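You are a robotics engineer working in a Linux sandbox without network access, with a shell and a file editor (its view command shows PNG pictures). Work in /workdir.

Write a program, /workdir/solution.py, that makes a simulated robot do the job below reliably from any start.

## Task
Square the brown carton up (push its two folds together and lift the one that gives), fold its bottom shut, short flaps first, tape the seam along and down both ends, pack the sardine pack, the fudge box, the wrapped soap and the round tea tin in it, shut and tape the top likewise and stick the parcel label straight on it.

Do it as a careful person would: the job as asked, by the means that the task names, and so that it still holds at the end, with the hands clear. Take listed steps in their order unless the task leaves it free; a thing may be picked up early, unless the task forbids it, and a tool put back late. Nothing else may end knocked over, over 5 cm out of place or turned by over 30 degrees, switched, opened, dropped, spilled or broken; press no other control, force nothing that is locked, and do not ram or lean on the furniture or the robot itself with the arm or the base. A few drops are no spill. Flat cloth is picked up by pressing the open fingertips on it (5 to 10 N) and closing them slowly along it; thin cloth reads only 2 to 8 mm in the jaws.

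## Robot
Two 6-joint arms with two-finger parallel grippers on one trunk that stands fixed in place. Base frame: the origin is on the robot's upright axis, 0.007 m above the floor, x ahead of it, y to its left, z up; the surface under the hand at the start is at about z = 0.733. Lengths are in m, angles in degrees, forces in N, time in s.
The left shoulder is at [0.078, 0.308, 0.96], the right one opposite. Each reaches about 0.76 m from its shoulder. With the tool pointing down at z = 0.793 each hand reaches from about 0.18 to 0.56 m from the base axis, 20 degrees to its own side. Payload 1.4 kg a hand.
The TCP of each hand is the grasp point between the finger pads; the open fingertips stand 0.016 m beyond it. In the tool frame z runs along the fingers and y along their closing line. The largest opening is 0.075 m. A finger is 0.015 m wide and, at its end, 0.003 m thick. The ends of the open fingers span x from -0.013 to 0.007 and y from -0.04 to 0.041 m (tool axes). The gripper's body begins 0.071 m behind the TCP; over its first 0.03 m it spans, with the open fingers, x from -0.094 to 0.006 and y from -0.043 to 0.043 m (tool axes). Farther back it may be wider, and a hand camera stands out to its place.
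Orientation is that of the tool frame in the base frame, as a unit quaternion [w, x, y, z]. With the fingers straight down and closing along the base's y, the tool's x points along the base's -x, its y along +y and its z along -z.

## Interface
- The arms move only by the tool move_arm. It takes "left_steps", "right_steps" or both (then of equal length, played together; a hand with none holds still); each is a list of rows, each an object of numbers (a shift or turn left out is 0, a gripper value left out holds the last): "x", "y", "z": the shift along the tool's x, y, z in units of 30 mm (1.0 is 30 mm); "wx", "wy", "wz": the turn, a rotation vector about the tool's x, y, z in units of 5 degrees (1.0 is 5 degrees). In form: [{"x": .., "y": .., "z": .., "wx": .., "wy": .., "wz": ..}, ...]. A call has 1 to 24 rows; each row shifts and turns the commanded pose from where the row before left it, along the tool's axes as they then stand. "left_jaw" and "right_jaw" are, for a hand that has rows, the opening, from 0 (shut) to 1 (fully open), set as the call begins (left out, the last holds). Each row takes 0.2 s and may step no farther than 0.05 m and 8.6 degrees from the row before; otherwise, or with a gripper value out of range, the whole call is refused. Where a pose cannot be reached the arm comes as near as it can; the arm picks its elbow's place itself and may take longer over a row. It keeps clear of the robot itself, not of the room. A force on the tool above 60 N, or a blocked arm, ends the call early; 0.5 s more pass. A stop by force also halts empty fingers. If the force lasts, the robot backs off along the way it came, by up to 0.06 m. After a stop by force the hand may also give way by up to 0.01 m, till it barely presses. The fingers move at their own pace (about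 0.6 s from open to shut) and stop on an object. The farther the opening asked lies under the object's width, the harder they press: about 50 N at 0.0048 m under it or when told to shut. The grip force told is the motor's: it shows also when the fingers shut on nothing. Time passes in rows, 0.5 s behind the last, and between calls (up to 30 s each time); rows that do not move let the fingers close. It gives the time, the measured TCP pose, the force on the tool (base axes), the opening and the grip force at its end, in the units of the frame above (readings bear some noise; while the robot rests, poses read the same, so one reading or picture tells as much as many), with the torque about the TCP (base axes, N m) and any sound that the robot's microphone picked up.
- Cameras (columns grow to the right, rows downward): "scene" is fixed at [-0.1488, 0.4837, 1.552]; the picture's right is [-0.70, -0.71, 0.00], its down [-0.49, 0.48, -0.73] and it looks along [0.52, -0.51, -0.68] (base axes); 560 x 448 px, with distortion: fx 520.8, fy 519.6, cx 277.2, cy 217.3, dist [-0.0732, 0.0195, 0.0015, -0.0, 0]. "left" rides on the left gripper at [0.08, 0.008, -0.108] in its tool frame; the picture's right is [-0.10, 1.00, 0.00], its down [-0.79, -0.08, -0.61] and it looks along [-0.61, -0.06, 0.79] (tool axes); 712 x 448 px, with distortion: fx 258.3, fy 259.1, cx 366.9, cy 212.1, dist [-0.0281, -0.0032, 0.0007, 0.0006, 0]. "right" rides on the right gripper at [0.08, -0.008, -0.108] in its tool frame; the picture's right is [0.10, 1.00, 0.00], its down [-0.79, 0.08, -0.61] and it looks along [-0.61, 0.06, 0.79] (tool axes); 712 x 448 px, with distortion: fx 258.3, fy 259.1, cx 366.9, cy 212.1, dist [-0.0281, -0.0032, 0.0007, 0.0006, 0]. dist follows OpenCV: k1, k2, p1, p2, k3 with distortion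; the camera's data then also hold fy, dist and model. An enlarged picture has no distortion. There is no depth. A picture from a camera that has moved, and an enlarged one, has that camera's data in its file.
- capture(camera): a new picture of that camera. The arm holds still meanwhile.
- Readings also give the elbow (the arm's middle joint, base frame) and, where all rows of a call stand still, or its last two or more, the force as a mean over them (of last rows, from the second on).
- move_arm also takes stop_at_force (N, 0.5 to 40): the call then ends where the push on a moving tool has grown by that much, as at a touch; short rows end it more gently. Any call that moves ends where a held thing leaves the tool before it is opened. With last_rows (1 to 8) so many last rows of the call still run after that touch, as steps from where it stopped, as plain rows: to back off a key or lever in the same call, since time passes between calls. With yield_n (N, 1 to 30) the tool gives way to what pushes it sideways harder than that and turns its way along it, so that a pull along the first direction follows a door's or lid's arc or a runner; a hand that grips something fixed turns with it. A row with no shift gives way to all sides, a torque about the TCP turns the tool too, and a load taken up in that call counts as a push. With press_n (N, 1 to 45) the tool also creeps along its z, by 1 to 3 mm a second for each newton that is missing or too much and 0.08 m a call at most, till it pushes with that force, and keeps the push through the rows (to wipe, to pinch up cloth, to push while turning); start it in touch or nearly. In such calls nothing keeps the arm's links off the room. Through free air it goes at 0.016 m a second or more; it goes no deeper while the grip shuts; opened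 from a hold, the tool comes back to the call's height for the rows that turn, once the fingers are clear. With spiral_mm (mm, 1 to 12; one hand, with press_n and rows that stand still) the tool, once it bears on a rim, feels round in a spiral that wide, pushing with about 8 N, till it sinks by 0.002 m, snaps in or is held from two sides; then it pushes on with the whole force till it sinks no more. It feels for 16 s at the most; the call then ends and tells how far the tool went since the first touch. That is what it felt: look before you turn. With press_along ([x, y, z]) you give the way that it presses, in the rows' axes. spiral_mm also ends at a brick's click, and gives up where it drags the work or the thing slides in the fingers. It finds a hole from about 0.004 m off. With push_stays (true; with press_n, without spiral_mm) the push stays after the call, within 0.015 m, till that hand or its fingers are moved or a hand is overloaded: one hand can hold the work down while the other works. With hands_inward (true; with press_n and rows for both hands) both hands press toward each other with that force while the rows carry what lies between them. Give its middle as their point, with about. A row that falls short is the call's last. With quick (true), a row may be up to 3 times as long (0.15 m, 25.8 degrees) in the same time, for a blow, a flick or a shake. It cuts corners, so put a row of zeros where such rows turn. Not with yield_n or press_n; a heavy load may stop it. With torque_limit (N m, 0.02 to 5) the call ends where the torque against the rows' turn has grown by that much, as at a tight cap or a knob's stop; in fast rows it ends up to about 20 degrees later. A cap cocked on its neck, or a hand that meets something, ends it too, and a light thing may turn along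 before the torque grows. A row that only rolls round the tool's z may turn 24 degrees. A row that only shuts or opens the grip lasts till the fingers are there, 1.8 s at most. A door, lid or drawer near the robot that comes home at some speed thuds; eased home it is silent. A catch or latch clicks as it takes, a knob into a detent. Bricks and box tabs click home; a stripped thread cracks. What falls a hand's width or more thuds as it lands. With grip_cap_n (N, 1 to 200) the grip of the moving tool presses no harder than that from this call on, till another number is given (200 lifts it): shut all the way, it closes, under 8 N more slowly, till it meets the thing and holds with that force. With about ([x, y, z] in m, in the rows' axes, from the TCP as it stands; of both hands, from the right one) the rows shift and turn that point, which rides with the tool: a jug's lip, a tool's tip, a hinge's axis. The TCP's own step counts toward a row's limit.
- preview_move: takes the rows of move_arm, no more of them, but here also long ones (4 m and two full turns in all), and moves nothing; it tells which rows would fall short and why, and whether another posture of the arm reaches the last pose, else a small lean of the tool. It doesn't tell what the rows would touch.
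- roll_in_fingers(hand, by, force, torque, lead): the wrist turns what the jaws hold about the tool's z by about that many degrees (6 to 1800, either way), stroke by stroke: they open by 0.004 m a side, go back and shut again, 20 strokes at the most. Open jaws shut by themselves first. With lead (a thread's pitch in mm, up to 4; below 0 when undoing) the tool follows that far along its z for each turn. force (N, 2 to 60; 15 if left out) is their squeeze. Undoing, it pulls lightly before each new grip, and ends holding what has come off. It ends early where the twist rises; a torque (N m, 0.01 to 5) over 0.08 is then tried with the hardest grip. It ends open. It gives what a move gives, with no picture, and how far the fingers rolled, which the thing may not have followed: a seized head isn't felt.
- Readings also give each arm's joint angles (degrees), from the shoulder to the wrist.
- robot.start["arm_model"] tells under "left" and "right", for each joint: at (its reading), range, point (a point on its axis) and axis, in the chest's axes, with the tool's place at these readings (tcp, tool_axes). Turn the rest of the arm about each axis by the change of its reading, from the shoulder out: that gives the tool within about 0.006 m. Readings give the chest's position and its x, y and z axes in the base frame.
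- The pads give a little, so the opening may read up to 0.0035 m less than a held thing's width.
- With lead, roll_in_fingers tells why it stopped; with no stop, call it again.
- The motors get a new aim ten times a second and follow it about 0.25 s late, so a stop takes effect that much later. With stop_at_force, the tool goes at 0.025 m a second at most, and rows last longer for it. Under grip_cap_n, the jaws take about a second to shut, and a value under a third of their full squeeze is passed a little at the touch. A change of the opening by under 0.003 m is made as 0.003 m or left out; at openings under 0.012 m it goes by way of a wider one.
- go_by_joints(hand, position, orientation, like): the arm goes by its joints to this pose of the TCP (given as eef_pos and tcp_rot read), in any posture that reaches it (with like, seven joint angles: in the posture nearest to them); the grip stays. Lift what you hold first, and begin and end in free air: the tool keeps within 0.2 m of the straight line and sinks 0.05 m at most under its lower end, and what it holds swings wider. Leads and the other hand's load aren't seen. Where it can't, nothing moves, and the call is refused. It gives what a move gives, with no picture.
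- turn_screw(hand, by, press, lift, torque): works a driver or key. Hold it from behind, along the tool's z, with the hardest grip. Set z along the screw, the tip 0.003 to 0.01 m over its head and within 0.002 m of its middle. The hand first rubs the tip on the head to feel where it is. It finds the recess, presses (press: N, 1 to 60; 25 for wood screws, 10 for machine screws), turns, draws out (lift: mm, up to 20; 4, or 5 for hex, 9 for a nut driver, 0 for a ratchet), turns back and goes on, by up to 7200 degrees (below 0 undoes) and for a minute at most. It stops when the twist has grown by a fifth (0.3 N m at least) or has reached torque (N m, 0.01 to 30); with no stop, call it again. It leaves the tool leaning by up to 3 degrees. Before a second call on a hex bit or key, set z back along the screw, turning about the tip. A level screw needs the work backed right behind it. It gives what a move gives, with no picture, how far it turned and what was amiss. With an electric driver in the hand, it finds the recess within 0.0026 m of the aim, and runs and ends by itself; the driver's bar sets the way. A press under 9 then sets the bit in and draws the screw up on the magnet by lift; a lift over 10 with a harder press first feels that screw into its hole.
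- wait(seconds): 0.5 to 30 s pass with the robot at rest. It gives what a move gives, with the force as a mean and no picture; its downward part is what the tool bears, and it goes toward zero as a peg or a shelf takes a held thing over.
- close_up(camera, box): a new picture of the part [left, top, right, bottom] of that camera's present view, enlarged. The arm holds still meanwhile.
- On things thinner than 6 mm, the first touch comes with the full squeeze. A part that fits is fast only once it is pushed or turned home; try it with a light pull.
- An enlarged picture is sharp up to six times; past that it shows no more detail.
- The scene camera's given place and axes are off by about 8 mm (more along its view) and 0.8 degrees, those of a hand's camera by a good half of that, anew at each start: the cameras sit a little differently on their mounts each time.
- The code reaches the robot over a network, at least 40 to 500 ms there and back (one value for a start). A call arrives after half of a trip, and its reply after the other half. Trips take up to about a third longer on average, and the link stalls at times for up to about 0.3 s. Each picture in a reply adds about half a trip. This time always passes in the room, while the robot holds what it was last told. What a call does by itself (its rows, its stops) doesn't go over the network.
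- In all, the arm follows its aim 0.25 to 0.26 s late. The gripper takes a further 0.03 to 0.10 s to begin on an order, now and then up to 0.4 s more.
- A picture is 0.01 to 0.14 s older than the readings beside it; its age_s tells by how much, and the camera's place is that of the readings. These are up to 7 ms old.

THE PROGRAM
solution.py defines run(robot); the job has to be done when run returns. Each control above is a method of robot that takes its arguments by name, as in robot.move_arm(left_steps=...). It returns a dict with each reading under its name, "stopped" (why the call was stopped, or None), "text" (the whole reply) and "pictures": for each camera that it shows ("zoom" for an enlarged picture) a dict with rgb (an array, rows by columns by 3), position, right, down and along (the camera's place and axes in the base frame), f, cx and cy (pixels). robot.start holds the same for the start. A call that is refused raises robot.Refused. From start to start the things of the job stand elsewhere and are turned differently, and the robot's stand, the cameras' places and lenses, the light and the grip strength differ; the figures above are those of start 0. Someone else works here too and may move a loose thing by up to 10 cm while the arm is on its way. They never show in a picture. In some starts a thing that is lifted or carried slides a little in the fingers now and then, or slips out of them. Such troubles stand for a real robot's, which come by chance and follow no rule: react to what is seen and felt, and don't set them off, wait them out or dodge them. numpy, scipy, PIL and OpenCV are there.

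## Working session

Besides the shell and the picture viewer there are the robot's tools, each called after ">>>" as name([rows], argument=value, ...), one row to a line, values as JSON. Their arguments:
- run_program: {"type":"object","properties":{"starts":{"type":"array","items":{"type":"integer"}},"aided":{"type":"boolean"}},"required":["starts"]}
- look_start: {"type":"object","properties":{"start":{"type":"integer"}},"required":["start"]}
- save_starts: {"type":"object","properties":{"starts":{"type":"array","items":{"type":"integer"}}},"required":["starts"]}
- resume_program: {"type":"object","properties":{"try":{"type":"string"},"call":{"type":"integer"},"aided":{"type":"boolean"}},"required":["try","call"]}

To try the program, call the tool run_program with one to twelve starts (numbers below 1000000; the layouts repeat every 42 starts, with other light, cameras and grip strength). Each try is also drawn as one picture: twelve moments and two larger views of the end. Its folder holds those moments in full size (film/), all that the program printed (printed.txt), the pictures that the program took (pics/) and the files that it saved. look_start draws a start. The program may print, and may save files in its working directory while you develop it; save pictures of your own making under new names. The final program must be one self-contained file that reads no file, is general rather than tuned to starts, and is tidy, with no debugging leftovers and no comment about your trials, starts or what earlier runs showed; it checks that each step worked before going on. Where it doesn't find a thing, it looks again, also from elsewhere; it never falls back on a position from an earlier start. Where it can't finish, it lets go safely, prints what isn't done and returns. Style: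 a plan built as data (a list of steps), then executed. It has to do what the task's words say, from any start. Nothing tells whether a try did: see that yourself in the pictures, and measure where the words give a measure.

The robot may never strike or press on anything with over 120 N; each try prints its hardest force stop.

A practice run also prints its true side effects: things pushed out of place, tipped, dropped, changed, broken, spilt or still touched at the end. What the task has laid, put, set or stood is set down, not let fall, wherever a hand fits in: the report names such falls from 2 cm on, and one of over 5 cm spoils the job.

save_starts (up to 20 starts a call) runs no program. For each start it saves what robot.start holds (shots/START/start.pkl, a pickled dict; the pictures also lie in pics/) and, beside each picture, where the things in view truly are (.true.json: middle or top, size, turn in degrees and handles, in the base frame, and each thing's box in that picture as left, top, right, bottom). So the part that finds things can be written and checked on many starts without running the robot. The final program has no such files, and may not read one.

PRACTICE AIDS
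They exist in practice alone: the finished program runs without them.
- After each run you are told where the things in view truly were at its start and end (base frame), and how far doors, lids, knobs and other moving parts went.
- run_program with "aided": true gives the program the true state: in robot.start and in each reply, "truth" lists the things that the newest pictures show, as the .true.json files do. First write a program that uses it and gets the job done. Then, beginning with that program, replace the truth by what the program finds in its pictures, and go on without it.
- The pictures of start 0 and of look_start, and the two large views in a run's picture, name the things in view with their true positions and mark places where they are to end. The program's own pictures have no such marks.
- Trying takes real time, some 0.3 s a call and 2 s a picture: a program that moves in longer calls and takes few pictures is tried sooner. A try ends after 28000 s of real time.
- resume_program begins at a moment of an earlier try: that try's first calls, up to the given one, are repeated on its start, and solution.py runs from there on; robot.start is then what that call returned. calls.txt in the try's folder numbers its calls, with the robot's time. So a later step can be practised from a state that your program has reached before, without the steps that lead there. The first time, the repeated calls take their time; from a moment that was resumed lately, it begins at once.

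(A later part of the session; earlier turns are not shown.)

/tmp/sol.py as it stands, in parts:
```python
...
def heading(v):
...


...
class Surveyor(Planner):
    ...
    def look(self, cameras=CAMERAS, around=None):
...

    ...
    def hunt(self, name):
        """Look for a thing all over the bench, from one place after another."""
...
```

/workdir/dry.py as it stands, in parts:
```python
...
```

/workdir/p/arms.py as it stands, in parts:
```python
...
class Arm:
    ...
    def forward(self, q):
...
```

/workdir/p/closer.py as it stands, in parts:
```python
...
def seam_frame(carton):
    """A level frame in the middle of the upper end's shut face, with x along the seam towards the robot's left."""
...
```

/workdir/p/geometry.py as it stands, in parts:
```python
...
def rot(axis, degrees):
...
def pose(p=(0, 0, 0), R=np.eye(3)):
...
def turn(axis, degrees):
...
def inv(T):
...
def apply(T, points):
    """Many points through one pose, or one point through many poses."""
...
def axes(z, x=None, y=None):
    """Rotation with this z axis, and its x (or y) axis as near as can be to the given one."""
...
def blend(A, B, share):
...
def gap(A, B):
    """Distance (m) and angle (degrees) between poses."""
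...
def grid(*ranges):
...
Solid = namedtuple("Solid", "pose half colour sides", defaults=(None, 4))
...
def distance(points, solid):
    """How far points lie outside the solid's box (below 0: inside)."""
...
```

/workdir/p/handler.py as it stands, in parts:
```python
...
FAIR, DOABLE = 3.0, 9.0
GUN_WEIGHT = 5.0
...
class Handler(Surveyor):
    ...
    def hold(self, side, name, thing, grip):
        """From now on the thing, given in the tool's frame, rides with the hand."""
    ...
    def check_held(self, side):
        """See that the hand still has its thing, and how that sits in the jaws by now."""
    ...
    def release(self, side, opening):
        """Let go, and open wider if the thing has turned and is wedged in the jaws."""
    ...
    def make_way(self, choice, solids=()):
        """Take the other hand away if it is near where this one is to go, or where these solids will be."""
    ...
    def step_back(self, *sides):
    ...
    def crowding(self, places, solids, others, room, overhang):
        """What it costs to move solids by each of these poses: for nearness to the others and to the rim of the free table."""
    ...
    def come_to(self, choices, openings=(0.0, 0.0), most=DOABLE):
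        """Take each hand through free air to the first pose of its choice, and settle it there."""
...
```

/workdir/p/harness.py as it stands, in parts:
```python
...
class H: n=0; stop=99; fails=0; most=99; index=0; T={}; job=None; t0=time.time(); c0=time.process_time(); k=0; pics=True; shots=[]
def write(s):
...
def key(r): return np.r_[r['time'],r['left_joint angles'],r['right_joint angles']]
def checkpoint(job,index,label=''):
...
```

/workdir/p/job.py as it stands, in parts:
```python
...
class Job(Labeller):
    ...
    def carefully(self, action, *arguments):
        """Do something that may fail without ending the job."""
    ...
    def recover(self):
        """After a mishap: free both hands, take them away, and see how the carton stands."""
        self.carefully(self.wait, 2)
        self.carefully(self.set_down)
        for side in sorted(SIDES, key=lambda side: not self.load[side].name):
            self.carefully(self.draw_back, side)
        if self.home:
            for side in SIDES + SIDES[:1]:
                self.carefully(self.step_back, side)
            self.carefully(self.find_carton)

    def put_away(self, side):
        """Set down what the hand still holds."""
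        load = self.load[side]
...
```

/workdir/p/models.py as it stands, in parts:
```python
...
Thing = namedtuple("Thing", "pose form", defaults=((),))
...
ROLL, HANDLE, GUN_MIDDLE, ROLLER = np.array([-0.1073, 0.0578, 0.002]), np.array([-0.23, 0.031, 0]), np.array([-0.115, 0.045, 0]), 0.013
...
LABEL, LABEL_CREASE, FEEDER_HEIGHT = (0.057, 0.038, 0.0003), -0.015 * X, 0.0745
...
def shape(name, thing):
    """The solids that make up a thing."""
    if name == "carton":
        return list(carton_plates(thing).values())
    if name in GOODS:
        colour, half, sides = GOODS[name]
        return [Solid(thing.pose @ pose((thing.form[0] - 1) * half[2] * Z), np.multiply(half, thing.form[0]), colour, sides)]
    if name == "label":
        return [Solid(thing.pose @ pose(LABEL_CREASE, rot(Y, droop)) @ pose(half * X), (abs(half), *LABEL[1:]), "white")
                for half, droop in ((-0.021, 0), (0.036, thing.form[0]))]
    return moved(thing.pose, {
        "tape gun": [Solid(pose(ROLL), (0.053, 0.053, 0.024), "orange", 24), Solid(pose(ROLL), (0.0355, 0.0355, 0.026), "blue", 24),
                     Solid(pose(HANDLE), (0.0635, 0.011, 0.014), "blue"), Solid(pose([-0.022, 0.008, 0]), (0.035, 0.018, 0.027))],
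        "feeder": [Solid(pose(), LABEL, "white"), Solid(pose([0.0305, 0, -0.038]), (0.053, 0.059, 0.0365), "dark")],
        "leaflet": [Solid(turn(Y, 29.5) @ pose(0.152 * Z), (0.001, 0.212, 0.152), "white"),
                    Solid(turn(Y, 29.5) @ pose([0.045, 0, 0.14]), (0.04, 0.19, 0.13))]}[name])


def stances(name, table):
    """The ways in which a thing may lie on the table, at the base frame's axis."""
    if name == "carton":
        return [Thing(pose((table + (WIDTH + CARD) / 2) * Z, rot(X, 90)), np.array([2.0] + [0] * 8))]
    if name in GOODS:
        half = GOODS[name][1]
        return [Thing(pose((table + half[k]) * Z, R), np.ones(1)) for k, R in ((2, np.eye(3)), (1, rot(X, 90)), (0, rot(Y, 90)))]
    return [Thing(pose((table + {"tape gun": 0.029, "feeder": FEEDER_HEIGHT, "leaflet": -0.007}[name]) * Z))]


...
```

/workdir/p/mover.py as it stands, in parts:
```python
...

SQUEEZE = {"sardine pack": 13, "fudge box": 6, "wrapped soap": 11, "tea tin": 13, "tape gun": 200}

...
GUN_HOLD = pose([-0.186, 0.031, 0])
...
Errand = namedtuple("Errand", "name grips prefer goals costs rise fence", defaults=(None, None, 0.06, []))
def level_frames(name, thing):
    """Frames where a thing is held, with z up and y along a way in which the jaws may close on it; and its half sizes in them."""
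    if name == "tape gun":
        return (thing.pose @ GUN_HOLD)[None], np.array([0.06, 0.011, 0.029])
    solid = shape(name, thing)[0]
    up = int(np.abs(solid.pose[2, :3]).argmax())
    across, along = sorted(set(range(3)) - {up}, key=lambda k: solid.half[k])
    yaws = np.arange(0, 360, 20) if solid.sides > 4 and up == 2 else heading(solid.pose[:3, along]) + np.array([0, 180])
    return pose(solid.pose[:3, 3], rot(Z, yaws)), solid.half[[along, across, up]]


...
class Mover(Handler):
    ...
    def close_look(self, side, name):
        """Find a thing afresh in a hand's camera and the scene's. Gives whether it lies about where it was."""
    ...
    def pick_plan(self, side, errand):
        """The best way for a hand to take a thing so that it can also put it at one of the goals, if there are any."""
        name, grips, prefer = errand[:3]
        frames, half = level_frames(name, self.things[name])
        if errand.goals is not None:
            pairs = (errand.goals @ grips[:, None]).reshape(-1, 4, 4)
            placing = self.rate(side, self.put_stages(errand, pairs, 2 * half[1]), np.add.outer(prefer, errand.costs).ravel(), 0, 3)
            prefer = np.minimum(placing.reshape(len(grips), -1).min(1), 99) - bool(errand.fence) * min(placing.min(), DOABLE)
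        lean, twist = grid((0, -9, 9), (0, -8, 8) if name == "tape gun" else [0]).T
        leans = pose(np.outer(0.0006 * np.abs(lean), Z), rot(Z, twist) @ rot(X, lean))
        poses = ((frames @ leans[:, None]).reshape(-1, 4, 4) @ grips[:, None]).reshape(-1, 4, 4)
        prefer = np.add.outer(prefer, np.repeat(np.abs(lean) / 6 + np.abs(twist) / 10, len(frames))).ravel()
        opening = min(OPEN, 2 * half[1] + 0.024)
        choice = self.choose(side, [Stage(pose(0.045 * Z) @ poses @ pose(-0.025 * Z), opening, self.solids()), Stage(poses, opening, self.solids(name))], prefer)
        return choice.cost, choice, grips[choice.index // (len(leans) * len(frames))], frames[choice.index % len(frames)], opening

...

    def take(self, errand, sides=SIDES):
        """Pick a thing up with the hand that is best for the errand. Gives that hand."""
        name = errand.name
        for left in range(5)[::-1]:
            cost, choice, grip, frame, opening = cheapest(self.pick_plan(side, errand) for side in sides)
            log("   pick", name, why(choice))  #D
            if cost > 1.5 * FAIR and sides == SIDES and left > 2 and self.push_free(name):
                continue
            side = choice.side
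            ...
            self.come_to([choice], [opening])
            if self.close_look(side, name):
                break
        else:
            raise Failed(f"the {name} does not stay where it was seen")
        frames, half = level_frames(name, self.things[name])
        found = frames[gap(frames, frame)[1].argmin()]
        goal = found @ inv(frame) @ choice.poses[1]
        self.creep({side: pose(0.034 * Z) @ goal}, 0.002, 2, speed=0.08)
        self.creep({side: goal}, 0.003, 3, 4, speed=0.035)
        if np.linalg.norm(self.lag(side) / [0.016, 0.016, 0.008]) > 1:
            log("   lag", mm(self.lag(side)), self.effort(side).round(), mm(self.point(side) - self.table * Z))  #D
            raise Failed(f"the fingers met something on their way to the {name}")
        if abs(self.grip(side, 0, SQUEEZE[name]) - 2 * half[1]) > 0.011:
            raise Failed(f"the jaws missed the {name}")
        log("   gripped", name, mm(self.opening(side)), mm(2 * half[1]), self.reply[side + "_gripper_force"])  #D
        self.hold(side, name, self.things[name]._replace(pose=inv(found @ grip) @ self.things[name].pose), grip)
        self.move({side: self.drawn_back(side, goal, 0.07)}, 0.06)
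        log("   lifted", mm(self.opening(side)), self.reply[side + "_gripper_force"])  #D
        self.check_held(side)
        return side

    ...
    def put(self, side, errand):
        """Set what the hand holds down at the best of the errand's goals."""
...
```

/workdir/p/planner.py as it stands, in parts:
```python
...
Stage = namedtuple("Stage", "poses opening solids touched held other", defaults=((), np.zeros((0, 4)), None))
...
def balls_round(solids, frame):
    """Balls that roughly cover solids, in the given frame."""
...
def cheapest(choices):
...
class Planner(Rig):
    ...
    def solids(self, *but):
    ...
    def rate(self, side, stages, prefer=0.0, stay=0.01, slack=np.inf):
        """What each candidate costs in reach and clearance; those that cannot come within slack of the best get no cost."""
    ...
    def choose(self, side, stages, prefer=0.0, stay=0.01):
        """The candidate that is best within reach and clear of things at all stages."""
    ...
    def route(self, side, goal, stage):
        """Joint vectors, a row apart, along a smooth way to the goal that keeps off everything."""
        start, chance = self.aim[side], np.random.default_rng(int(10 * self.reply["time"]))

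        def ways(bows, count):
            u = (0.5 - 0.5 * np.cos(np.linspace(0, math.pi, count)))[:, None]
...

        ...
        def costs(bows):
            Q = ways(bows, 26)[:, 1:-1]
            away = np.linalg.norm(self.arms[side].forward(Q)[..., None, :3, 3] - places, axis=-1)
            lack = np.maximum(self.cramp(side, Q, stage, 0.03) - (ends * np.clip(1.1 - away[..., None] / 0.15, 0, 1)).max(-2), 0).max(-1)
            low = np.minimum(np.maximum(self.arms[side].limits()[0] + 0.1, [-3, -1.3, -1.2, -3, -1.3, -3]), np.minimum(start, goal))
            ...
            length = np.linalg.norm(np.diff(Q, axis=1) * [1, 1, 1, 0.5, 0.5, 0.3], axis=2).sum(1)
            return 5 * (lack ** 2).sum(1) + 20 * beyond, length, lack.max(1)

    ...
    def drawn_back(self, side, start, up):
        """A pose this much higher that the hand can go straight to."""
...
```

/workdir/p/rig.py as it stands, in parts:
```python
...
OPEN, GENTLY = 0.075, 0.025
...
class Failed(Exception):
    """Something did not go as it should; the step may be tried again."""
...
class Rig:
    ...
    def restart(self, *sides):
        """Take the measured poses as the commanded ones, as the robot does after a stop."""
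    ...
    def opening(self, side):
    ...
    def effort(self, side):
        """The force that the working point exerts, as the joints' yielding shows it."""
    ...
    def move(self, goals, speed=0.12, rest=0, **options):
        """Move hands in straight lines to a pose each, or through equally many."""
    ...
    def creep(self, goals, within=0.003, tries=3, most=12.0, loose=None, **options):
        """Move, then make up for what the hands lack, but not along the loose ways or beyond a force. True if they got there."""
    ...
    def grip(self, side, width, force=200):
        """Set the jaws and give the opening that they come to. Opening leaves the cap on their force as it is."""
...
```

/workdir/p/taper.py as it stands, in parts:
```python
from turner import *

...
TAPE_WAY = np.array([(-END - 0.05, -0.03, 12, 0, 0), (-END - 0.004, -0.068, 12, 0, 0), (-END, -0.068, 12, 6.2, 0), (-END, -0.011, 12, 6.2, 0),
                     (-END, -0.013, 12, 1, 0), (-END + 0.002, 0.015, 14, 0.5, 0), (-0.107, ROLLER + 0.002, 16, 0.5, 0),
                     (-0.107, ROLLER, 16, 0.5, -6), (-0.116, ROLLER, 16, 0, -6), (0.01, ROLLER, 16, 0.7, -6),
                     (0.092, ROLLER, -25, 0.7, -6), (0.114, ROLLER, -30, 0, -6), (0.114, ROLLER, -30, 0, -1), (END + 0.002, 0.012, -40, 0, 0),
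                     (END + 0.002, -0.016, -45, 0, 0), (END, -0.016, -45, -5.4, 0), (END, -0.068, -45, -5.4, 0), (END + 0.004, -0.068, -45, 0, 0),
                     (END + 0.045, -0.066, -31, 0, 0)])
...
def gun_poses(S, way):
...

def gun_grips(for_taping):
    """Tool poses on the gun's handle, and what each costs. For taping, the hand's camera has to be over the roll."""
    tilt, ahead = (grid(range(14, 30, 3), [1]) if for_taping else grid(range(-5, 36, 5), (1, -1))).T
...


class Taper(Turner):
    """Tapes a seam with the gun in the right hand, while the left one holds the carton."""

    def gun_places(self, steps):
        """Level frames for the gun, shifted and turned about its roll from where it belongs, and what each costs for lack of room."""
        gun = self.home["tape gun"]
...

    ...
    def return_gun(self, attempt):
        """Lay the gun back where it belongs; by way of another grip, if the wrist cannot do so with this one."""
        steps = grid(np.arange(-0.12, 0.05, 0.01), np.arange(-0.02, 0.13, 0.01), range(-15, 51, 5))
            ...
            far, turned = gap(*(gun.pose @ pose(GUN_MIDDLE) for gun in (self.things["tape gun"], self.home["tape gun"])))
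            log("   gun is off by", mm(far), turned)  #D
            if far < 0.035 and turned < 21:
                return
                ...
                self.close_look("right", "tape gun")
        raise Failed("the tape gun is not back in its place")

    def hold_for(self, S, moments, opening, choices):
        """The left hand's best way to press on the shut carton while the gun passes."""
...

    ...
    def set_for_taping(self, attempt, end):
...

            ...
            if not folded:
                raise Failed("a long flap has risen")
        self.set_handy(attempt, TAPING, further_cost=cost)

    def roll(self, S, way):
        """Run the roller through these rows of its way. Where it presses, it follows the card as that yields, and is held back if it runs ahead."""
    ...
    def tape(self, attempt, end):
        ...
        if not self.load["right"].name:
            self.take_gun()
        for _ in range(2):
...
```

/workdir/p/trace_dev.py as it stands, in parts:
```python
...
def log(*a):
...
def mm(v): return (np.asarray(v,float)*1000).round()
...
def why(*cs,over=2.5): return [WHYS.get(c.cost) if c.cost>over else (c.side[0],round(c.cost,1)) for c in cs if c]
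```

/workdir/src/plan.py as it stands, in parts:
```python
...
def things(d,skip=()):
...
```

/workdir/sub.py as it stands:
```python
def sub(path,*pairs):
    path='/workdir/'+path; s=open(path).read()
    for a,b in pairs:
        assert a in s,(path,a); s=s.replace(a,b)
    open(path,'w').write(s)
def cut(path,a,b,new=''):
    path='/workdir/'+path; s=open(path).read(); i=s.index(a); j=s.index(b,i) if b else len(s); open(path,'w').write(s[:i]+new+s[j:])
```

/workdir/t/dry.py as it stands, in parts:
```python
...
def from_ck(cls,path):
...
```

```bash
cd /workdir; cat > p/gunner.py <<'EOF'
from turner import *

# ---------------------------------------------------------------- handling the tape gun

# The gun may be hung up by either end: where the jaws go and how thick it is there, and how far along its x the other end lies from that.
GUN_ENDS = ((np.array([-0.265, 0.031, 0]), 0.022, 0.278), (np.zeros(3), 0.026, -0.293))


def gun_grips(for_taping):
    """Tool poses on the gun's handle, and what each costs. For taping, the hand's camera has to be over the roll."""
    tilt, ahead = (grid(range(14, 30, 3), [1]) if for_taping else grid(range(-5, 36, 5), (1, -1))).T
    return pose(-0.004 * Z, rot(Y, -tilt) @ axes(-Z, ahead[:, None] * X)), ((tilt - 20) / (9 if for_taping else 40)) ** 2


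def hung_from(guns, end, way, steep, tilt):
    """Tool poses that hold an end of lying guns and have raised it by an angle about the other end. The jaws close along the guns' y, one way round or the other."""
    place, _, length = end
    ahead = guns[..., :3, 0] * [1, 1, 0]
    point = (guns @ pose(place))[..., :3, 3] + (1 - math.cos(math.radians(steep))) * (length * ahead - 0.029 * Z) + abs(length) * math.sin(math.radians(steep)) * Z
    return pose(point, axes(-Z, y=way * guns[..., :3, 1]) @ rot(Y, tilt)) @ pose(-0.008 * Z)


class Gunner(Turner):
    """Moves the tape gun with the right hand, also from wherever it has fallen."""

    @property
    def gun(self):
        return self.things["tape gun"]

    def gun_amiss(self):
        """How far the gun lies from its place, and by how much it is turned."""
        return gap(*(gun.pose @ pose(GUN_MIDDLE) for gun in (self.gun, self.home["tape gun"])))

    def gun_places(self, steps):
        """Level frames for the gun, shifted and turned about its roll from where it belongs, and what each costs for lack of room."""
        gun = self.home["tape gun"]
        roll = apply(gun.pose, ROLL)
        places = pose(roll + steps * [1, 1, 0], rot(Z, steps[:, 2])) @ pose(-roll)
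        return places @ gun.pose @ GUN_HOLD, self.crowding(places, shape("tape gun", gun), self.solids("tape gun"), 0.03, 0.03)

    def gun_cost(self, errand):
        """What it costs to take the gun by its handle for an errand. That is of no use if it lies on its wrong side."""
        return self.pick_plan("right", errand)[0] if self.gun.pose[2, 2] > 0 else np.inf

    def hanging_plan(self, errand, end, way):
        """The best ways to take the gun by an end, to raise it till it hangs, and to lay it down at one of the errand's goals."""
        others, parts = self.solids("tape gun"), shape("tape gun", self.gun)
        tilt, lean = grid(range(-60, 61, 10), (0, -9, 9)).T
        poses = hung_from(self.gun.pose, end, way, 0, tilt) @ turn(X, lean)
        pick = self.choose("right", [Stage(pose(0.06 * Z) @ poses @ pose(-0.02 * Z), end[1] + 0.024, others + parts),
                                     Stage(poses, end[1], others + parts[:-2])], (tilt / 60) ** 2 + np.abs(lean) / 6)
        along, aside, yaw, tilt = grid((-0.2, 0.1, 0.4, 0.7), (-0.2, 0, 0.2), range(-60, 61, 20), range(-60, 61, 15)).T
        poses = hung_from(self.gun.pose @ pose(end[0]) @ turn(Z, yaw) @ pose(-end[0]), end, way, 0, tilt)
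        poses = pose(end[2] * np.c_[along, aside] @ self.gun.pose[:3, :2].T + abs(end[2]) * Z) @ poses
        feet = poses[:, None, :3, 3] - np.outer([0.1, 0.18, 0.26], Z)
        near = np.min([distance(feet, solid).min(1) for solid in others], 0)
        stages = [Stage(P, end[1], others) for P in (pose(0.07 * Z) @ blend(pick.poses[1], poses, 0.4), poses)]
        hang = self.choose("right", [Stage(pick.poses[1], end[1], ())] + stages, (tilt / 60) ** 2 + (yaw / 70) ** 2 + np.maximum(0, 3 - near / 0.03) ** 2, 0)
        best = np.argsort(errand.costs)[:25]
        n, first, last = grid(best, range(-45, 46, 15), range(-45, 46, 15)).astype(int).T
        stages = [Stage(pose(up * Z) @ hung_from(errand.goals[n] @ inv(GUN_HOLD), end, way, steep, last + (first - last) * steep / 90), end[1], others)
                  for steep, up in ((90, 0.035), (90, 0), (70, 0), (50, 0), (28, 0), (6, 0), (0, 0))]
        lay = self.choose("right", stages, errand.costs[n] + (first / 60) ** 2 + (last / 60) ** 2, 0)
        return max(pick.cost, hang.cost, lay.cost) + 0.2 * (pick.cost + hang.cost + lay.cost), pick, hang, lay, end[1]

    def hang_gun(self, errand):
        """Lift the gun by one end, so lightly held that it swivels till it hangs, and lay it down on its proper side."""
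        gun = self.gun
        cost, pick, hang, lay, width = cheapest(self.hanging_plan(errand, end, way) for end in GUN_ENDS for way in (1, -1))
        log("   hang", width, why(pick, hang, lay), mm(pick.poses[1][:3, 3]), mm(hang.poses[2][:3, 3]), mm(lay.poses[[0, -1], :3, 3]))  #D
        self.make_way(hang)
        self.come_to([pick._replace(cost=cost)], [width + 0.024])
        if not self.close_look("right", "tape gun"):
            return
        self.seize("right", "tape gun", self.gun.pose @ inv(gun.pose) @ pick.poses[1], width, 16)
        balls = [(*(depth * -P[2, :3]), 0.05) for P in (hang.poses[2], lay.poses[0]) for depth in (0.11, 0.18, 0.24)]
        self.load["right"] = Load(np.array(balls), 0.8 * GUN_WEIGHT)
        self.move({"right": hang.poses[1:]}, 0.07, rest=5)
        self.look(); log("   hung", mm(self.opening("right")), mm(self.lag("right")), self.effort("right").round())  #D
        self.go("right", lay.poses[0], but=["tape gun"])
        self.move({"right": lay.poses[1]}, GENTLY)
        self.look(); log("   stood", mm(self.opening("right")), mm(self.lag("right")), self.effort("right").round())  #D
        self.load["right"] = Load(weight=0.3 * GUN_WEIGHT)
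        self.move({"right": lay.poses[2:-1]}, 0.07)
        self.move({"right": lay.poses[-1]}, GENTLY)
        self.look(); log("   laid", mm(self.opening("right")), mm(self.lag("right")), self.effort("right").round())  #D
        self.release("right", width + 0.015)
        self.things["tape gun"] = Thing(errand.goals[np.argsort(errand.costs)[lay.index // 49]] @ inv(GUN_HOLD))
        self.move({"right": self.drawn_back("right", lay.poses[-1], 0.1)}, 0.08, grip_cap_n=200)

    def move_gun(self, errand):
        """Lay the gun at one of the errand's goals: by its handle if that can be done, else by hanging it up."""
        if self.gun_cost(errand) < 2 * FAIR:
            self.put(self.take(errand, ["right"]), errand)
        else:
            self.hang_gun(errand)
        self.close_look("right", "tape gun")

    def take_gun(self, errand):
        """Take the gun for an errand. If the wrist cannot do so where it lies, lay it more handily first."""
        for most in (FAIR, DOABLE, DOABLE):
            if self.gun_cost(errand) < most:
                break
            steps = grid(np.arange(-0.12, 0.05, 0.02), np.arange(0, 0.13, 0.02), range(-10, 51, 10))
            goals, costs = self.gun_places(steps)
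            costs += self.rate("right", [Stage(goals @ errand.grips[errand.prefer.argmin()], OPEN, self.solids("tape gun"))], stay=0)
            costs += np.linalg.norm(steps / [0.15, 0.15, 90], axis=1)
            best = np.argsort(costs)[:20]
            self.move_gun(Errand("tape gun", *gun_grips(False), goals[best], costs[best] - costs.min()))
        self.take(errand, ["right"])

    def return_gun(self, attempt):
        """Lay the gun back where it belongs; by way of another grip, if the wrist cannot do so with this one."""
        steps = grid(np.arange(-0.12, 0.05, 0.01), np.arange(-0.02, 0.13, 0.01), range(-15, 51, 5))
        goals, costs = self.gun_places(steps)
        amiss = np.linalg.norm(steps / [0.028, 0.028, 17], axis=1)
        near = Errand("tape gun", *gun_grips(False), goals, costs - costs.min() + np.minimum(amiss, 1) ** 2 + 2 * (amiss > 1) + 0.1 * amiss)
        if self.load["right"].name:
            self.check_held("right")
            self.put("right", near)
            self.close_look("right", "tape gun")
        for again in (True, True, False):
            far, turned = self.gun_amiss()
            log("   gun is off by", mm(far), turned)  #D
            if far < 0.035 and turned < 21:
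                return
            if again:
                self.move_gun(near._replace(goals=goals[amiss < 1], costs=amiss[amiss < 1] ** 2))
        raise Failed("the tape gun is not back in its place")
EOF
cat > e1.py <<'EOF'
from sub import *
import re
s=open('p/taper.py').read()
a=s.index('def gun_grips'); b=s.index('class Taper')
s=s[:a]+s[b:]
a=s.index('    def gun_places'); b=s.index('    def hold_for')
s=s[:a]+'''    def taping(self):
        """The errand of taking the gun in a grip that reaches all along the seam."""
        grips, prefer = gun_grips(True)
        stages = [Stage(gun @ GUN_HOLD @ grips @ turn(Y, slid), 0, ()) for gun in gun_poses(seam_frame(self.carton), TAPE_WAY) for slid in (-3, 3)]
        prefer = prefer + np.minimum(2 * self.rate("right", stages, stay=0), DOABLE)
        return Errand("tape gun", grips, prefer - prefer.min())

'''+s[b:]
s=s.replace('from turner import *','from gunner import *').replace('class Taper(Turner)','class Taper(Gunner)').replace('self.take_gun()','self.take_gun(self.taping())')
open('p/taper.py','w').write(s)
sub('p/taper.py',('''                raise Failed("a long flap has risen")
''','''                raise Failed("a long flap has risen")
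        elif self.gun_amiss()[0] > 0.1 and attempt < 2:
            self.return_gun(0)
'''))
sub('p/mover.py',('''        lean, twist = grid((0, -9, 9), (0, -8, 8) if name == "tape gun" else [0]).T
''','''        lean, twist = grid((0, -9, 9) if SQUEEZE[name] > 8 else [0], (0, -8, 8) if name == "tape gun" else [0]).T
'''),('''so that it can also put it at one of the goals, if there are any."""''','''so that it can also put it at one of the goals, if there are any.

        The hand may lean to the side, but not for a frail thing, which would be wedged and crushed."""'''),
('''    def take(self, errand, sides=SIDES):''','''    def seize(self, side, name, goal, width, squeeze):
        """Lower the open jaws round a thing, and close them on it."""
        self.creep({side: pose(0.034 * Z) @ goal}, 0.002, 2, speed=0.08)
        self.creep({side: goal}, 0.003, 3, 4, speed=0.035)
        if np.linalg.norm(self.lag(side) / [0.016, 0.016, 0.008]) > 1:
            log("   lag", mm(self.lag(side)), self.effort(side).round(), mm(self.point(side) - self.table * Z))  #D
            raise Failed(f"the fingers met something on their way to the {name}")
        if abs(self.grip(side, 0, squeeze) - width) > 0.011:
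            raise Failed(f"the jaws missed the {name}")
        log("   gripped", name, mm(self.opening(side)), mm(width), self.reply[side + "_gripper_force"])  #D

    def take(self, errand, sides=SIDES):'''),
('''        self.creep({side: pose(0.034 * Z) @ goal}, 0.002, 2, speed=0.08)
        self.creep({side: goal}, 0.003, 3, 4, speed=0.035)
        if np.linalg.norm(self.lag(side) / [0.016, 0.016, 0.008]) > 1:
            log("   lag", mm(self.lag(side)), self.effort(side).round(), mm(self.point(side) - self.table * Z))  #D
            raise Failed(f"the fingers met something on their way to the {name}")
        if abs(self.grip(side, 0, SQUEEZE[name]) - 2 * half[1]) > 0.011:
            raise Failed(f"the jaws missed the {name}")
        log("   gripped", name, mm(self.opening(side)), mm(2 * half[1]), self.reply[side + "_gripper_force"])  #D
''','''        self.seize(side, name, goal, 2 * half[1], SQUEEZE[name])
'''))
sub('p/models.py',('''                     Solid(pose(HANDLE), (0.0635''','''                     Solid(pose([-0.125, 0.038, -0.0275]), (0.057, 0.032, 0.0015)), Solid(pose([-0.058, 0.028, -0.0275], rot(Z, -35)), (0.042, 0.016, 0.0015)),
                     Solid(pose(HANDLE), (0.0635'''),
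('''    return [Thing(pose((table + {"tape gun": 0.029, "feeder": FEEDER_HEIGHT, "leaflet": -0.007}[name]) * Z))]''',
'''    if name == "tape gun":
        return [Thing(pose((table + 0.029) * Z, rot(X, roll))) for roll in (0, 180)]
    return [Thing(pose((table + {"feeder": FEEDER_HEIGHT, "leaflet": -0.007}[name]) * Z))]'''))
EOF
PYTHONPATH=. python3 e1.py; cat build.py; grep -n "def axes" -A8 p/geometry.py; grep -n "tape gun" p/turner.py p/former.py p/closer.py p/labeller.py p/job.py | cut -c1-170
```

```text
# build.py [out] : join the modules into one self-contained file
import re,sys
ORDER='geometry arms sight models rig planner survey handler mover former closer turner taper packer labeller job'.split()
HEAD='''"""Forms a carton, tapes its bottom, packs four goods in it, tapes its top and labels it.

PLAN, at the end of the file, lists the steps. Each step looks afresh, works out postures that both arms can take,
acts, and checks its result. Things are found by fitting their shapes to the edges in the three cameras' pictures.
Poses are 4 x 4 matrices in the base frame; lengths are in m, forces in N, and angles in degrees, but for joints and nudges.
"""

'''
parts=[]
for m in ORDER:
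    L=[l for l in open(f'/workdir/p/{m}.py').read().split('\n') if not l.rstrip().endswith('#D') and not re.match(r'from (%s) import \*'%'|'.join(ORDER),l)]
    parts.append('\n'.join(L).strip('\n'))
s=HEAD+re.sub(r'(import \w+)\n\n\n+',r'\1\n\n','\n\n\n'.join(parts))+'\n'
assert not re.search(r'\b(log|peek|why|mm)\(',s.replace('np.log(','').replace('math.log(','')),re.findall(r'.*\b(?:log|peek|why|mm)\(.*',s)
compile(s,'solution','exec'); open(sys.argv[1] if len(sys.argv)>1 else '/workdir/solution.py','w').write(s); print(len(s.split('\n')),'lines',max(map(len,s.split('\n'))),'wide')
61:def axes(z, x=None, y=None):
62-    """Rotation with this z axis, and its x (or y) axis as near as can be to the given one."""
63-    z = unit(z)
64-    x = np.cross(y, z) if x is None else np.asarray(x, float)
65-    x = unit(x - z * (x * z).sum(-1, keepdims=True))
66-    return np.stack([x, np.cross(z, x), z + 0 * x], -1)
67-
68-
69-def nudge(v):
p/job.py:55:        if load.name == "tape gun":
p/job.py:106:    Step("put the tape gun back", Job.return_gun),
p/job.py:115:    Step("put the tape gun back", Job.return_gun),
```

```bash
cd /workdir; cat > e1.py <<'EOF'
from sub import *
sub('build.py',('turner taper','turner gunner taper'))
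sub('p/job.py',('''and see how the carton stands."""
        self.carefully(self.wait, 2)
''','''and see how the carton stands and where a fallen gun lies."""
        self.carefully(self.wait, 2)
        fallen = self.load["right"].weight and self.load["right"].name in ("tape gun", None) and self.opening("right") < 0.012
'''),('''            self.carefully(self.find_carton)
''','''            self.carefully(self.find_carton)
        if fallen:
            self.carefully(self.find_gun)
'''))
sub('p/gunner.py',('''    def gun_amiss(self):''','''    def find_gun(self):
        self.things["tape gun"] = self.hunt("tape gun")

    def gun_amiss(self):'''))
sub('p/planner.py',('''            away = np.linalg.norm(self.arms[side].forward(Q)[..., None, :3, 3] - places, axis=-1)
''','''            passed = self.arms[side].forward(Q)[..., None, :3, 3] - places
            away, lofty = np.linalg.norm(passed, axis=-1), np.maximum(passed[..., 2].min(-1) - 0.06, 0).max(-1) * (self.load[side].weight > 2)
'''),('''            return 5 * (lack ** 2).sum(1) + 20 * beyond, length''','''            return 5 * (lack ** 2).sum(1) + 20 * beyond + 3 * lofty, length'''),
('''that keeps off everything."""''','''that keeps off everything. A heavy load is kept low."""'''))
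EOF
PYTHONPATH=. python3 e1.py; cd t; cat > hang.py <<'EOF'
from dry import *
from job import *
import trace_dev
j=from_ck(Job,'099_start61/ck0577.pkl'); j.step_back()
steps = grid(np.arange(-0.12, 0.05, 0.02), np.arange(0, 0.13, 0.02), range(-10, 51, 10))
goals, costs = j.gun_places(steps); E=j.taping()
costs += j.rate("right", [Stage(goals @ E.grips[E.prefer.argmin()], OPEN, j.solids("tape gun"))], stay=0)+np.linalg.norm(steps / [0.15, 0.15, 90], axis=1)
best = np.argsort(costs)[:20]; A=Errand("tape gun", *gun_grips(False), goals[best], costs[best] - costs.min())
rng=np.random.default_rng(0); G=[j.gun.pose,pose([.553,-.473,j.table+.029],rot(Z,119)@rot(X,180))]
while len(G)<24:
    P=pose([rng.uniform(.42,.72),rng.uniform(-.68,-.25),j.table+.029],rot(Z,rng.uniform(0,360))@rot(X,180*rng.integers(2)))@pose(-GUN_MIDDLE)
    b=balls_round(shape('tape gun',Thing(P)),pose())
    if min((distance(b[:,:3],s)-b[:,3]).min() for s in j.solids('tape gun'))>0: G.append(P)
for P in G:
    j.things['tape gun']=Thing(P); t=time.time()
    c=j.gun_cost(A); pl=[j.hanging_plan(A,e,w) for e in GUN_ENDS for w in (1,-1)]
    print(mm(apply(P,GUN_MIDDLE)[:2]),round(heading(P[:3,0])),'flip' if P[2,2]<0 else '    ','rigid %.1f'%c,'hang',[tuple(round(min(x.cost,99),1) for x in p[1:4]) for p in pl],'best %.1f'%min(p[0] for p in pl),'%.1fs'%(time.time()-t))
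EOF
python3 hang.py 2>&1 | sed 's/np.float64//g; s/[()]\{2\}/|/g' | tr -d '(),' | tail -30
```

```text
[ 625. -340.] 137      rigid 57.8 hang [|77.9 50.6 0.9| |23.1 8.3 13.1| |4.0 1.9 50.5| |0.5 1.0 46.3|] best 32.0 0.3s
[ 648. -552.] 119 flip rigid inf hang [|45.3 40.7 0.9| |77.6 60.7 13.1| |0.7 0.5 50.5| |27.5 25.3 46.3|] best 60.9 0.3s
[ 611. -564.] 15      rigid 0.3 hang [|0.3 0.6 0.9| |3.2 1.8 13.1| |38.2 28.9 50.5| |84.8 57.8 46.3|] best 1.3 0.3s
[ 639. -446.] -23      rigid 0.1 hang [|3.7 0.5 0.9| |89.1 86.7 13.1| |8.0 6.0 50.5| 99 96.6 46.3|] best 4.7 0.3s
[ 639. -604.] -49      rigid 0.2 hang [|0.2 0.3 0.9| |53.7 51.9 13.1| |34.8 30.7 50.5| |86.4 80.6 46.3|] best 1.2 0.3s
[ 510. -498.] 10 flip rigid inf hang [|3.1 1.4 0.9| |0.1 0.3 13.1| |70.9 62.9 50.5| |6.1 0.5 46.3|] best 4.2 0.3s
[ 457. -392.] -127      rigid 8.7 hang [|30.8 15.3 0.9| |4.1 0.8 13.1| |0.1 0.9 50.5| |0.3 0.9 46.3|] best 16.7 0.3s
[ 626. -400.] -112 flip rigid inf hang [|27.5 6.9 0.9| |34.6 13.1 13.1| |48.8 37.5 50.5| |47.1 37.6 46.3|] best 34.6 0.3s
[ 527. -434.] 116 flip rigid inf hang [|1.7 1.0 0.9| |42.8 38.9 13.1| |8.4 0.6 50.5| |21.4 11.4 46.3|] best 2.4 0.4s
[ 598. -535.] 141      rigid 68.0 hang [99 84.6 0.9| |39.6 21.8 13.1| |58.9 56.8 50.5| |0.8 0.3 46.3|] best 54.5 0.4s
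[ 488. -412.] 30 flip rigid inf hang [|0.3 0.7 0.9| |0.1 0.4 13.1| |55.6 47.6 50.5| |2.1 0.6 46.3|] best 1.3 0.3s
[ 670. -342.] 86 flip rigid inf hang [|40.4 24.0 0.9| |46.5 30.3 13.1| |17.3 2.2 50.5| |8.9 1.9 46.3|] best 53.5 0.3s
[ 438. -535.] 54 flip rigid inf hang [|0.0 0.7 0.9| |0.2 0.9 13.1| |5.1 1.5 50.5| |0.2 0.8 46.3|] best 1.2 0.3s
[ 541. -595.] 33      rigid 1.3 hang [|1.8 1.0 0.9| |1.6 1.2 13.1| |22.7 7.0 50.5| |49.2 22.9 46.3|] best 2.6 0.4s
[ 594. -552.] -118 flip rigid inf hang [|45.4 30.9 0.9| |43.2 30.3 13.1| |69.5 55.6 50.5| |64.0 54.8 46.3|] best 60.5 0.3s
[ 703. -523.] 38      rigid 22.2 hang [|20.0 7.7 0.9| |20.7 21.1 13.1| 99 87.5 50.5| 99 76.4 46.3|] best 25.7 0.3s
[ 570. -497.] -137 flip rigid inf hang [|21.9 2.1 0.9| |33.0 22.4 13.1| |2.7 1.0 50.5| |1.9 1.4 46.3|] best 26.9 0.2s
[ 569. -452.] -77 flip rigid inf hang [|9.8 1.7 0.9| |0.8 1.1 13.1| |32.9 22.4 50.5| |10.9 1.8 46.3|] best 12.2 0.2s
[ 544. -364.] -104 flip rigid inf hang [|1.4 1.1 0.9| |1.8 1.7 13.1| |4.2 1.7 50.5| |2.2 1.5 46.3|] best 2.1 0.3s
[ 710. -674.] -49      rigid 37.6 hang [|0.5 0.6 0.9| |62.4 60.6 13.1| 99 99 50.5| |94.1 90.3 46.3|] best 1.3 0.3s
[ 707. -616.] -10 flip rigid inf hang [|71.7 70.0 0.9| |0.3 0.6 13.1| 99 91.8 50.5| |87.6 84.9 46.3|] best 15.9 0.2s
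[ 661. -283.] 96      rigid 68.3 hang [|71.2 45.2 0.9| |62.6 36.3 13.1| 99 58.6 50.5| 99 60.2 46.3|] best 85.1 0.3s
[ 582. -490.] -25 flip rigid inf hang [|93.9 91.7 0.9| |2.0 0.2 13.1| 99 89.9 50.5| |8.2 0.8 46.3|] best 16.2 0.2s
[ 636. -673.] -87      rigid 4.9 hang [|2.3 0.9 0.9| |2.7 2.2 13.1| |37.5 35.5 50.5| |48.5 42.2 46.3|] best 3.1 0.3s
```

```bash
cd /workdir; cat > e1.py <<'EOF'
from sub import *
s=open('p/gunner.py').read()
a=s.index('    def hanging_plan'); b=s.index('    def move_gun')
s=s[:a]+'''    def stopovers(self, errand):
        """Poses for the gun from which the hand can take it to the errand's goals, and what each costs."""
        places, costs = self.gun_places(grid(np.arange(-0.24, 0.04, 0.03), np.arange(-0.09, 0.2, 0.03), range(-135, 76, 15)))
        places, costs = places[costs < costs.min() + FAIR], costs[costs < costs.min() + FAIR]
        taking, placing = ([self.rate("right", [Stage(frames @ grip, 0.03, self.solids("tape gun"))], stay=0) for grip in errand.grips[2::3]]
                           for frames in (places, errand.goals))
        costs += 0.5 * np.min(taking + np.min(placing, 1, keepdims=True), 0)
        return places[costs < costs.min() + FAIR] @ inv(GUN_HOLD), costs[costs < costs.min() + FAIR]

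    def hanging_plan(self, guns, costs, end, way):
        """The best ways to take the gun by an end, to raise it till it hangs, and to lay it down at one of these poses."""
        others, parts = self.solids("tape gun"), shape("tape gun", self.gun)
        tilt, lean, twist = grid(range(-60, 61, 10), range(-30, 31, 10), (0, -15, 15)).T
        poses = hung_from(self.gun.pose, end, way, 0, tilt, twist) @ turn(X, lean)
        pick = self.choose("right", [Stage(pose(0.06 * Z) @ poses @ pose(-0.02 * Z), 0.06, others + parts), Stage(poses, end[1], others + parts[:-2])],
                           (tilt / 60) ** 2 + np.abs(lean) / 10 + np.abs(twist) / 15)
        along, aside, twist, tilt = grid((-0.2, 0.1, 0.4, 0.7), (-0.4, -0.2, 0, 0.2, 0.4), range(-60, 61, 20), range(-60, 61, 15)).T
        poses = pose(end[2] * np.c_[along, aside] @ self.gun.pose[:3, :2].T + abs(end[2]) * Z) @ hung_from(self.gun.pose, end, way, 0, tilt, twist)
        near = np.min([distance(poses[:, None, :3, 3] - np.outer([0.1, 0.18, 0.26], Z), solid).min(1) for solid in others], 0)
        stages = [Stage(pick.poses[0], end[1], ())] + [Stage(P, end[1], others) for P in (pose(0.05 * Z) @ blend(pick.poses[1], poses, 0.4), poses)]
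        hang = self.choose("right", stages, (tilt / 60) ** 2 + (twist / 70) ** 2 + 4 * aside ** 2 + np.maximum(0, 3 - near / 0.03) ** 2, 0)
        n, first, last = grid(range(len(guns)), range(-40, 41, 20), range(-40, 41, 20)).astype(int).T
        stages = [Stage(pose(up * Z) @ hung_from(guns[n], end, way, steep, last + (first - last) * steep / 90), end[1], others)
                  for steep, up in ((90, 0.035), (90, 0), (65, 0), (35, 0), (6, 0), (0, 0))]
        lay = self.choose("right", stages, costs[n] + (first / 60) ** 2 + (last / 60) ** 2, 0)
        return np.linalg.norm([pick.cost, hang.cost, lay.cost]), pick, hang, lay, end[1], Thing(guns[n[lay.index]])

    def hang_gun(self, errand):
        """Lift the gun by one end, so lightly held that it swivels till it hangs, and lay it down on its proper side."""
        gun, stopovers = self.gun, self.stopovers(errand)
        cost, pick, hang, lay, width, laid = cheapest(self.hanging_plan(*stopovers, end, way) for end in GUN_ENDS for way in (1, -1))
        log("   hang", width, why(pick, hang, lay), mm(pick.poses[1][:3, 3]), mm(hang.poses[2][:3, 3]), mm(lay.poses[[0, -1], :3, 3]))  #D
        self.make_way(hang)
        self.come_to([pick._replace(cost=cost)], [0.06])
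        if not self.close_look("right", "tape gun"):
            return
        self.seize("right", "tape gun", self.gun.pose @ inv(gun.pose) @ pick.poses[1], width, 16)
        balls = [(*(depth * -P[2, :3]), 0.05) for P in (hang.poses[2], lay.poses[0]) for depth in (0.11, 0.18, 0.24)]
        self.load["right"] = Load(np.array(balls), 0.8 * GUN_WEIGHT)
        self.move({"right": hang.poses[1:]}, 0.07, rest=5)
        self.look(); log("   hung", mm(self.opening("right")), mm(self.lag("right")), self.effort("right").round())  #D
        self.go("right", lay.poses[0], but=["tape gun"])
        self.move({"right": lay.poses[1]}, GENTLY)
        self.look(); log("   stood", mm(self.opening("right")), mm(self.lag("right")), self.effort("right").round())  #D
        self.load["right"] = Load(weight=0.3 * GUN_WEIGHT)
        self.move({"right": lay.poses[2:-1]}, 0.07)
        self.move({"right": lay.poses[-1]}, GENTLY)
        self.look(); log("   laid", mm(self.opening("right")), mm(self.lag("right")), self.effort("right").round())  #D
        self.release("right", width + 0.015)
        self.things["tape gun"] = laid
        self.move({"right": self.drawn_back("right", lay.poses[-1], 0.1)}, 0.08, grip_cap_n=200)

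'''+s[b:]
open('p/gunner.py','w').write(s)
sub('p/gunner.py',('way, steep, tilt):','way, steep, tilt, twist=0):'),('pose(point, axes(-Z','pose(point, rot(Z, twist) @ axes(-Z'))
sub('t/hang.py',('j.hanging_plan(A,e,w)','j.hanging_plan(*S,e,w)'),('rng=','t=time.time(); S=j.stopovers(A); print(len(S[0]),time.time()-t); rng='))
EOF
PYTHONPATH=. python3 e1.py; cd t; python3 hang.py 2>&1 | sed 's/np.float64//g; s/[()]\{2\}/|/g' | tr -d '(),' | tail -30
```

```text
397 0.1427934169769287
[ 625. -340.] 137      rigid 57.8 hang [|51.3 37.5 0.4| |15.7 0.8 1.5| |1.6 1.9 0.6| |1.1 1.1 0.5|] best 1.6 0.5s
[ 648. -552.] 119 flip rigid inf hang [|36.5 17.8 0.4| |59.5 45.5 1.5| |0.7 0.8 0.6| |2.8 2.2 0.5|] best 1.2 0.5s
[ 611. -564.] 15      rigid 0.3 hang [|0.3 0.6 0.4| |1.4 1.5 1.5| |24.3 1.4 0.6| |66.9 34.8 0.5|] best 0.9 0.5s
[ 639. -446.] -23      rigid 0.1 hang [|2.3 0.6 0.4| |56.1 26.1 1.5| |7.3 0.6 0.6| |90.1 76.2 0.5|] best 2.4 0.6s
[ 639. -604.] -49      rigid 0.2 hang [|0.2 0.4 0.4| |7.4 1.3 1.5| |33.5 1.9 0.6| |78.1 61.9 0.5|] best 0.6 0.6s
[ 510. -498.] 10 flip rigid inf hang [|1.4 0.9 0.4| |0.1 0.3 1.5| |43.8 22.8 0.6| |4.3 0.6 0.5|] best 1.6 0.6s
[ 457. -392.] -127      rigid 8.7 hang [|10.4 1.2 0.4| |4.1 1.6 1.5| |0.1 0.9 0.6| |0.3 0.9 0.5|] best 1.1 0.6s
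[ 626. -400.] -112 flip rigid inf hang [|3.4 1.7 0.4| |4.5 1.8 1.5| |4.1 1.5 0.6| |3.0 1.8 0.5|] best 3.6 0.5s
[ 527. -434.] 116 flip rigid inf hang [|1.6 0.5 0.4| |16.5 1.7 1.5| |8.4 0.5 0.6| |13.9 2.2 0.5|] best 1.7 0.5s
[ 598. -535.] 141      rigid 68.0 hang [|82.1 58.0 0.4| |36.4 1.2 1.5| |12.3 2.2 0.6| |0.8 0.7 0.5|] best 1.2 0.5s
[ 488. -412.] 30 flip rigid inf hang [|0.3 0.7 0.4| |0.1 0.4 1.5| |20.5 1.9 0.6| |2.1 1.2 0.5|] best 0.9 0.5s
[ 670. -342.] 86 flip rigid inf hang [|3.1 1.5 0.4| |3.2 1.8 1.5| |3.4 1.5 0.6| |2.5 1.8 0.5|] best 3.1 0.5s
[ 438. -535.] 54 flip rigid inf hang [|0.0 0.7 0.4| |0.2 0.8 1.5| |4.5 1.6 0.6| |0.8 0.8 0.5|] best 0.8 0.5s
[ 541. -595.] 33      rigid 1.3 hang [|1.3 1.1 0.4| |1.1 1.3 1.5| |6.3 1.6 0.6| |11.6 2.8 0.5|] best 1.7 0.6s
[ 594. -552.] -118 flip rigid inf hang [|3.3 1.5 0.4| |3.4 2.0 1.5| |6.2 1.9 0.6| |3.9 2.4 0.5|] best 3.7 0.5s
[ 703. -523.] 38      rigid 22.2 hang [|2.8 1.7 0.4| |3.2 2.8 1.5| |74.1 34.7 0.6| |96.7 47.6 0.5|] best 3.3 0.6s
[ 570. -497.] -137 flip rigid inf hang [|4.1 1.7 0.4| |5.1 2.0 1.5| |2.0 1.2 0.6| |1.3 1.5 0.5|] best 2.1 0.5s
[ 569. -452.] -77 flip rigid inf hang [|8.0 0.9 0.4| |0.8 1.4 1.5| |11.5 1.6 0.6| |3.9 1.4 0.5|] best 2.2 0.5s
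[ 544. -364.] -104 flip rigid inf hang [|1.2 1.1 0.4| |1.8 1.8 1.5| |3.0 1.2 0.6| |1.5 1.5 0.5|] best 1.7 0.5s
[ 710. -674.] -49      rigid 37.6 hang [|0.5 0.8 0.4| |34.2 22.4 1.5| 99 79.5 0.6| |89.6 78.6 0.5|] best 1.0 0.5s
[ 707. -616.] -10 flip rigid inf hang [|24.4 16.7 0.4| |0.3 0.6 1.5| |93.9 75.4 0.6| |87.6 69.0 0.5|] best 1.7 0.5s
[ 661. -283.] 96      rigid 68.3 hang [|3.5 2.1 0.4| |3.6 2.0 1.5| |5.9 2.6 0.6| |4.8 2.0 0.5|] best 4.2 0.6s
[ 582. -490.] -25 flip rigid inf hang [|50.3 27.1 0.4| |1.3 0.2 1.5| |73.6 62.2 0.6| |7.9 0.9 0.5|] best 2.0 0.5s
[ 636. -673.] -87      rigid 4.9 hang [|1.8 1.1 0.4| |2.2 2.0 1.5| |11.8 1.6 0.6| |40.4 29.7 0.5|] best 2.1 0.6s
```

```bash
cd /workdir; ./mk.sh 10 3; cat > mk2.sh <<'EOF'
#!/bin/bash
# like mk.sh, but for a resume right after a stop in which the gun fell
./mk.sh $1 $2
python3 - <<'E'
s=open('/workdir/solution.py').read()
s=s.replace("    try:","""    if np.abs(harness.key(j.reply)-harness.key(robot.start)).sum()>1:
        j.reply=robot.start; j.restart(*SIDES); j.wariness=0; g=gun_grips(True)[0][2]; j.hold('right','tape gun',Thing(inv(GUN_HOLD@g)),g); j.recover(); harness.H.index-=1; harness.checkpoint(j,harness.H.index)
    try:""")
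open('/workdir/solution.py','w').write(s)
E
EOF
chmod +x mk2.sh; ./mk2.sh 8 3; cat solution.py; cd t; python3 smoke.py tape return_gun set_for_taping 2>&1 | tail -8
```

```text
import os; os.environ['OPENBLAS_NUM_THREADS']='1'
import sys; sys.path.insert(0,'/workdir/snap/1799088515')
from job import *
import harness
def run(robot):
    harness.H.stop,harness.H.most=8,3
    j,i=harness.begin(Job,robot)
    if np.abs(harness.key(j.reply)-harness.key(robot.start)).sum()>1:
        j.reply=robot.start; j.restart(*SIDES); j.wariness=0; g=gun_grips(True)[0][2]; j.hold('right','tape gun',Thing(inv(GUN_HOLD@g)),g); j.recover(); harness.H.index-=1; harness.checkpoint(j,harness.H.index)
    try: log('LEFT',[s.what for s in j.carry_out(PLAN)][:1])
    except Exception: log('CRASH',harness.traceback.format_exc()[-900:])
set_for_taping ok; tape the tape did not stick all along; return_gun ok; 
```

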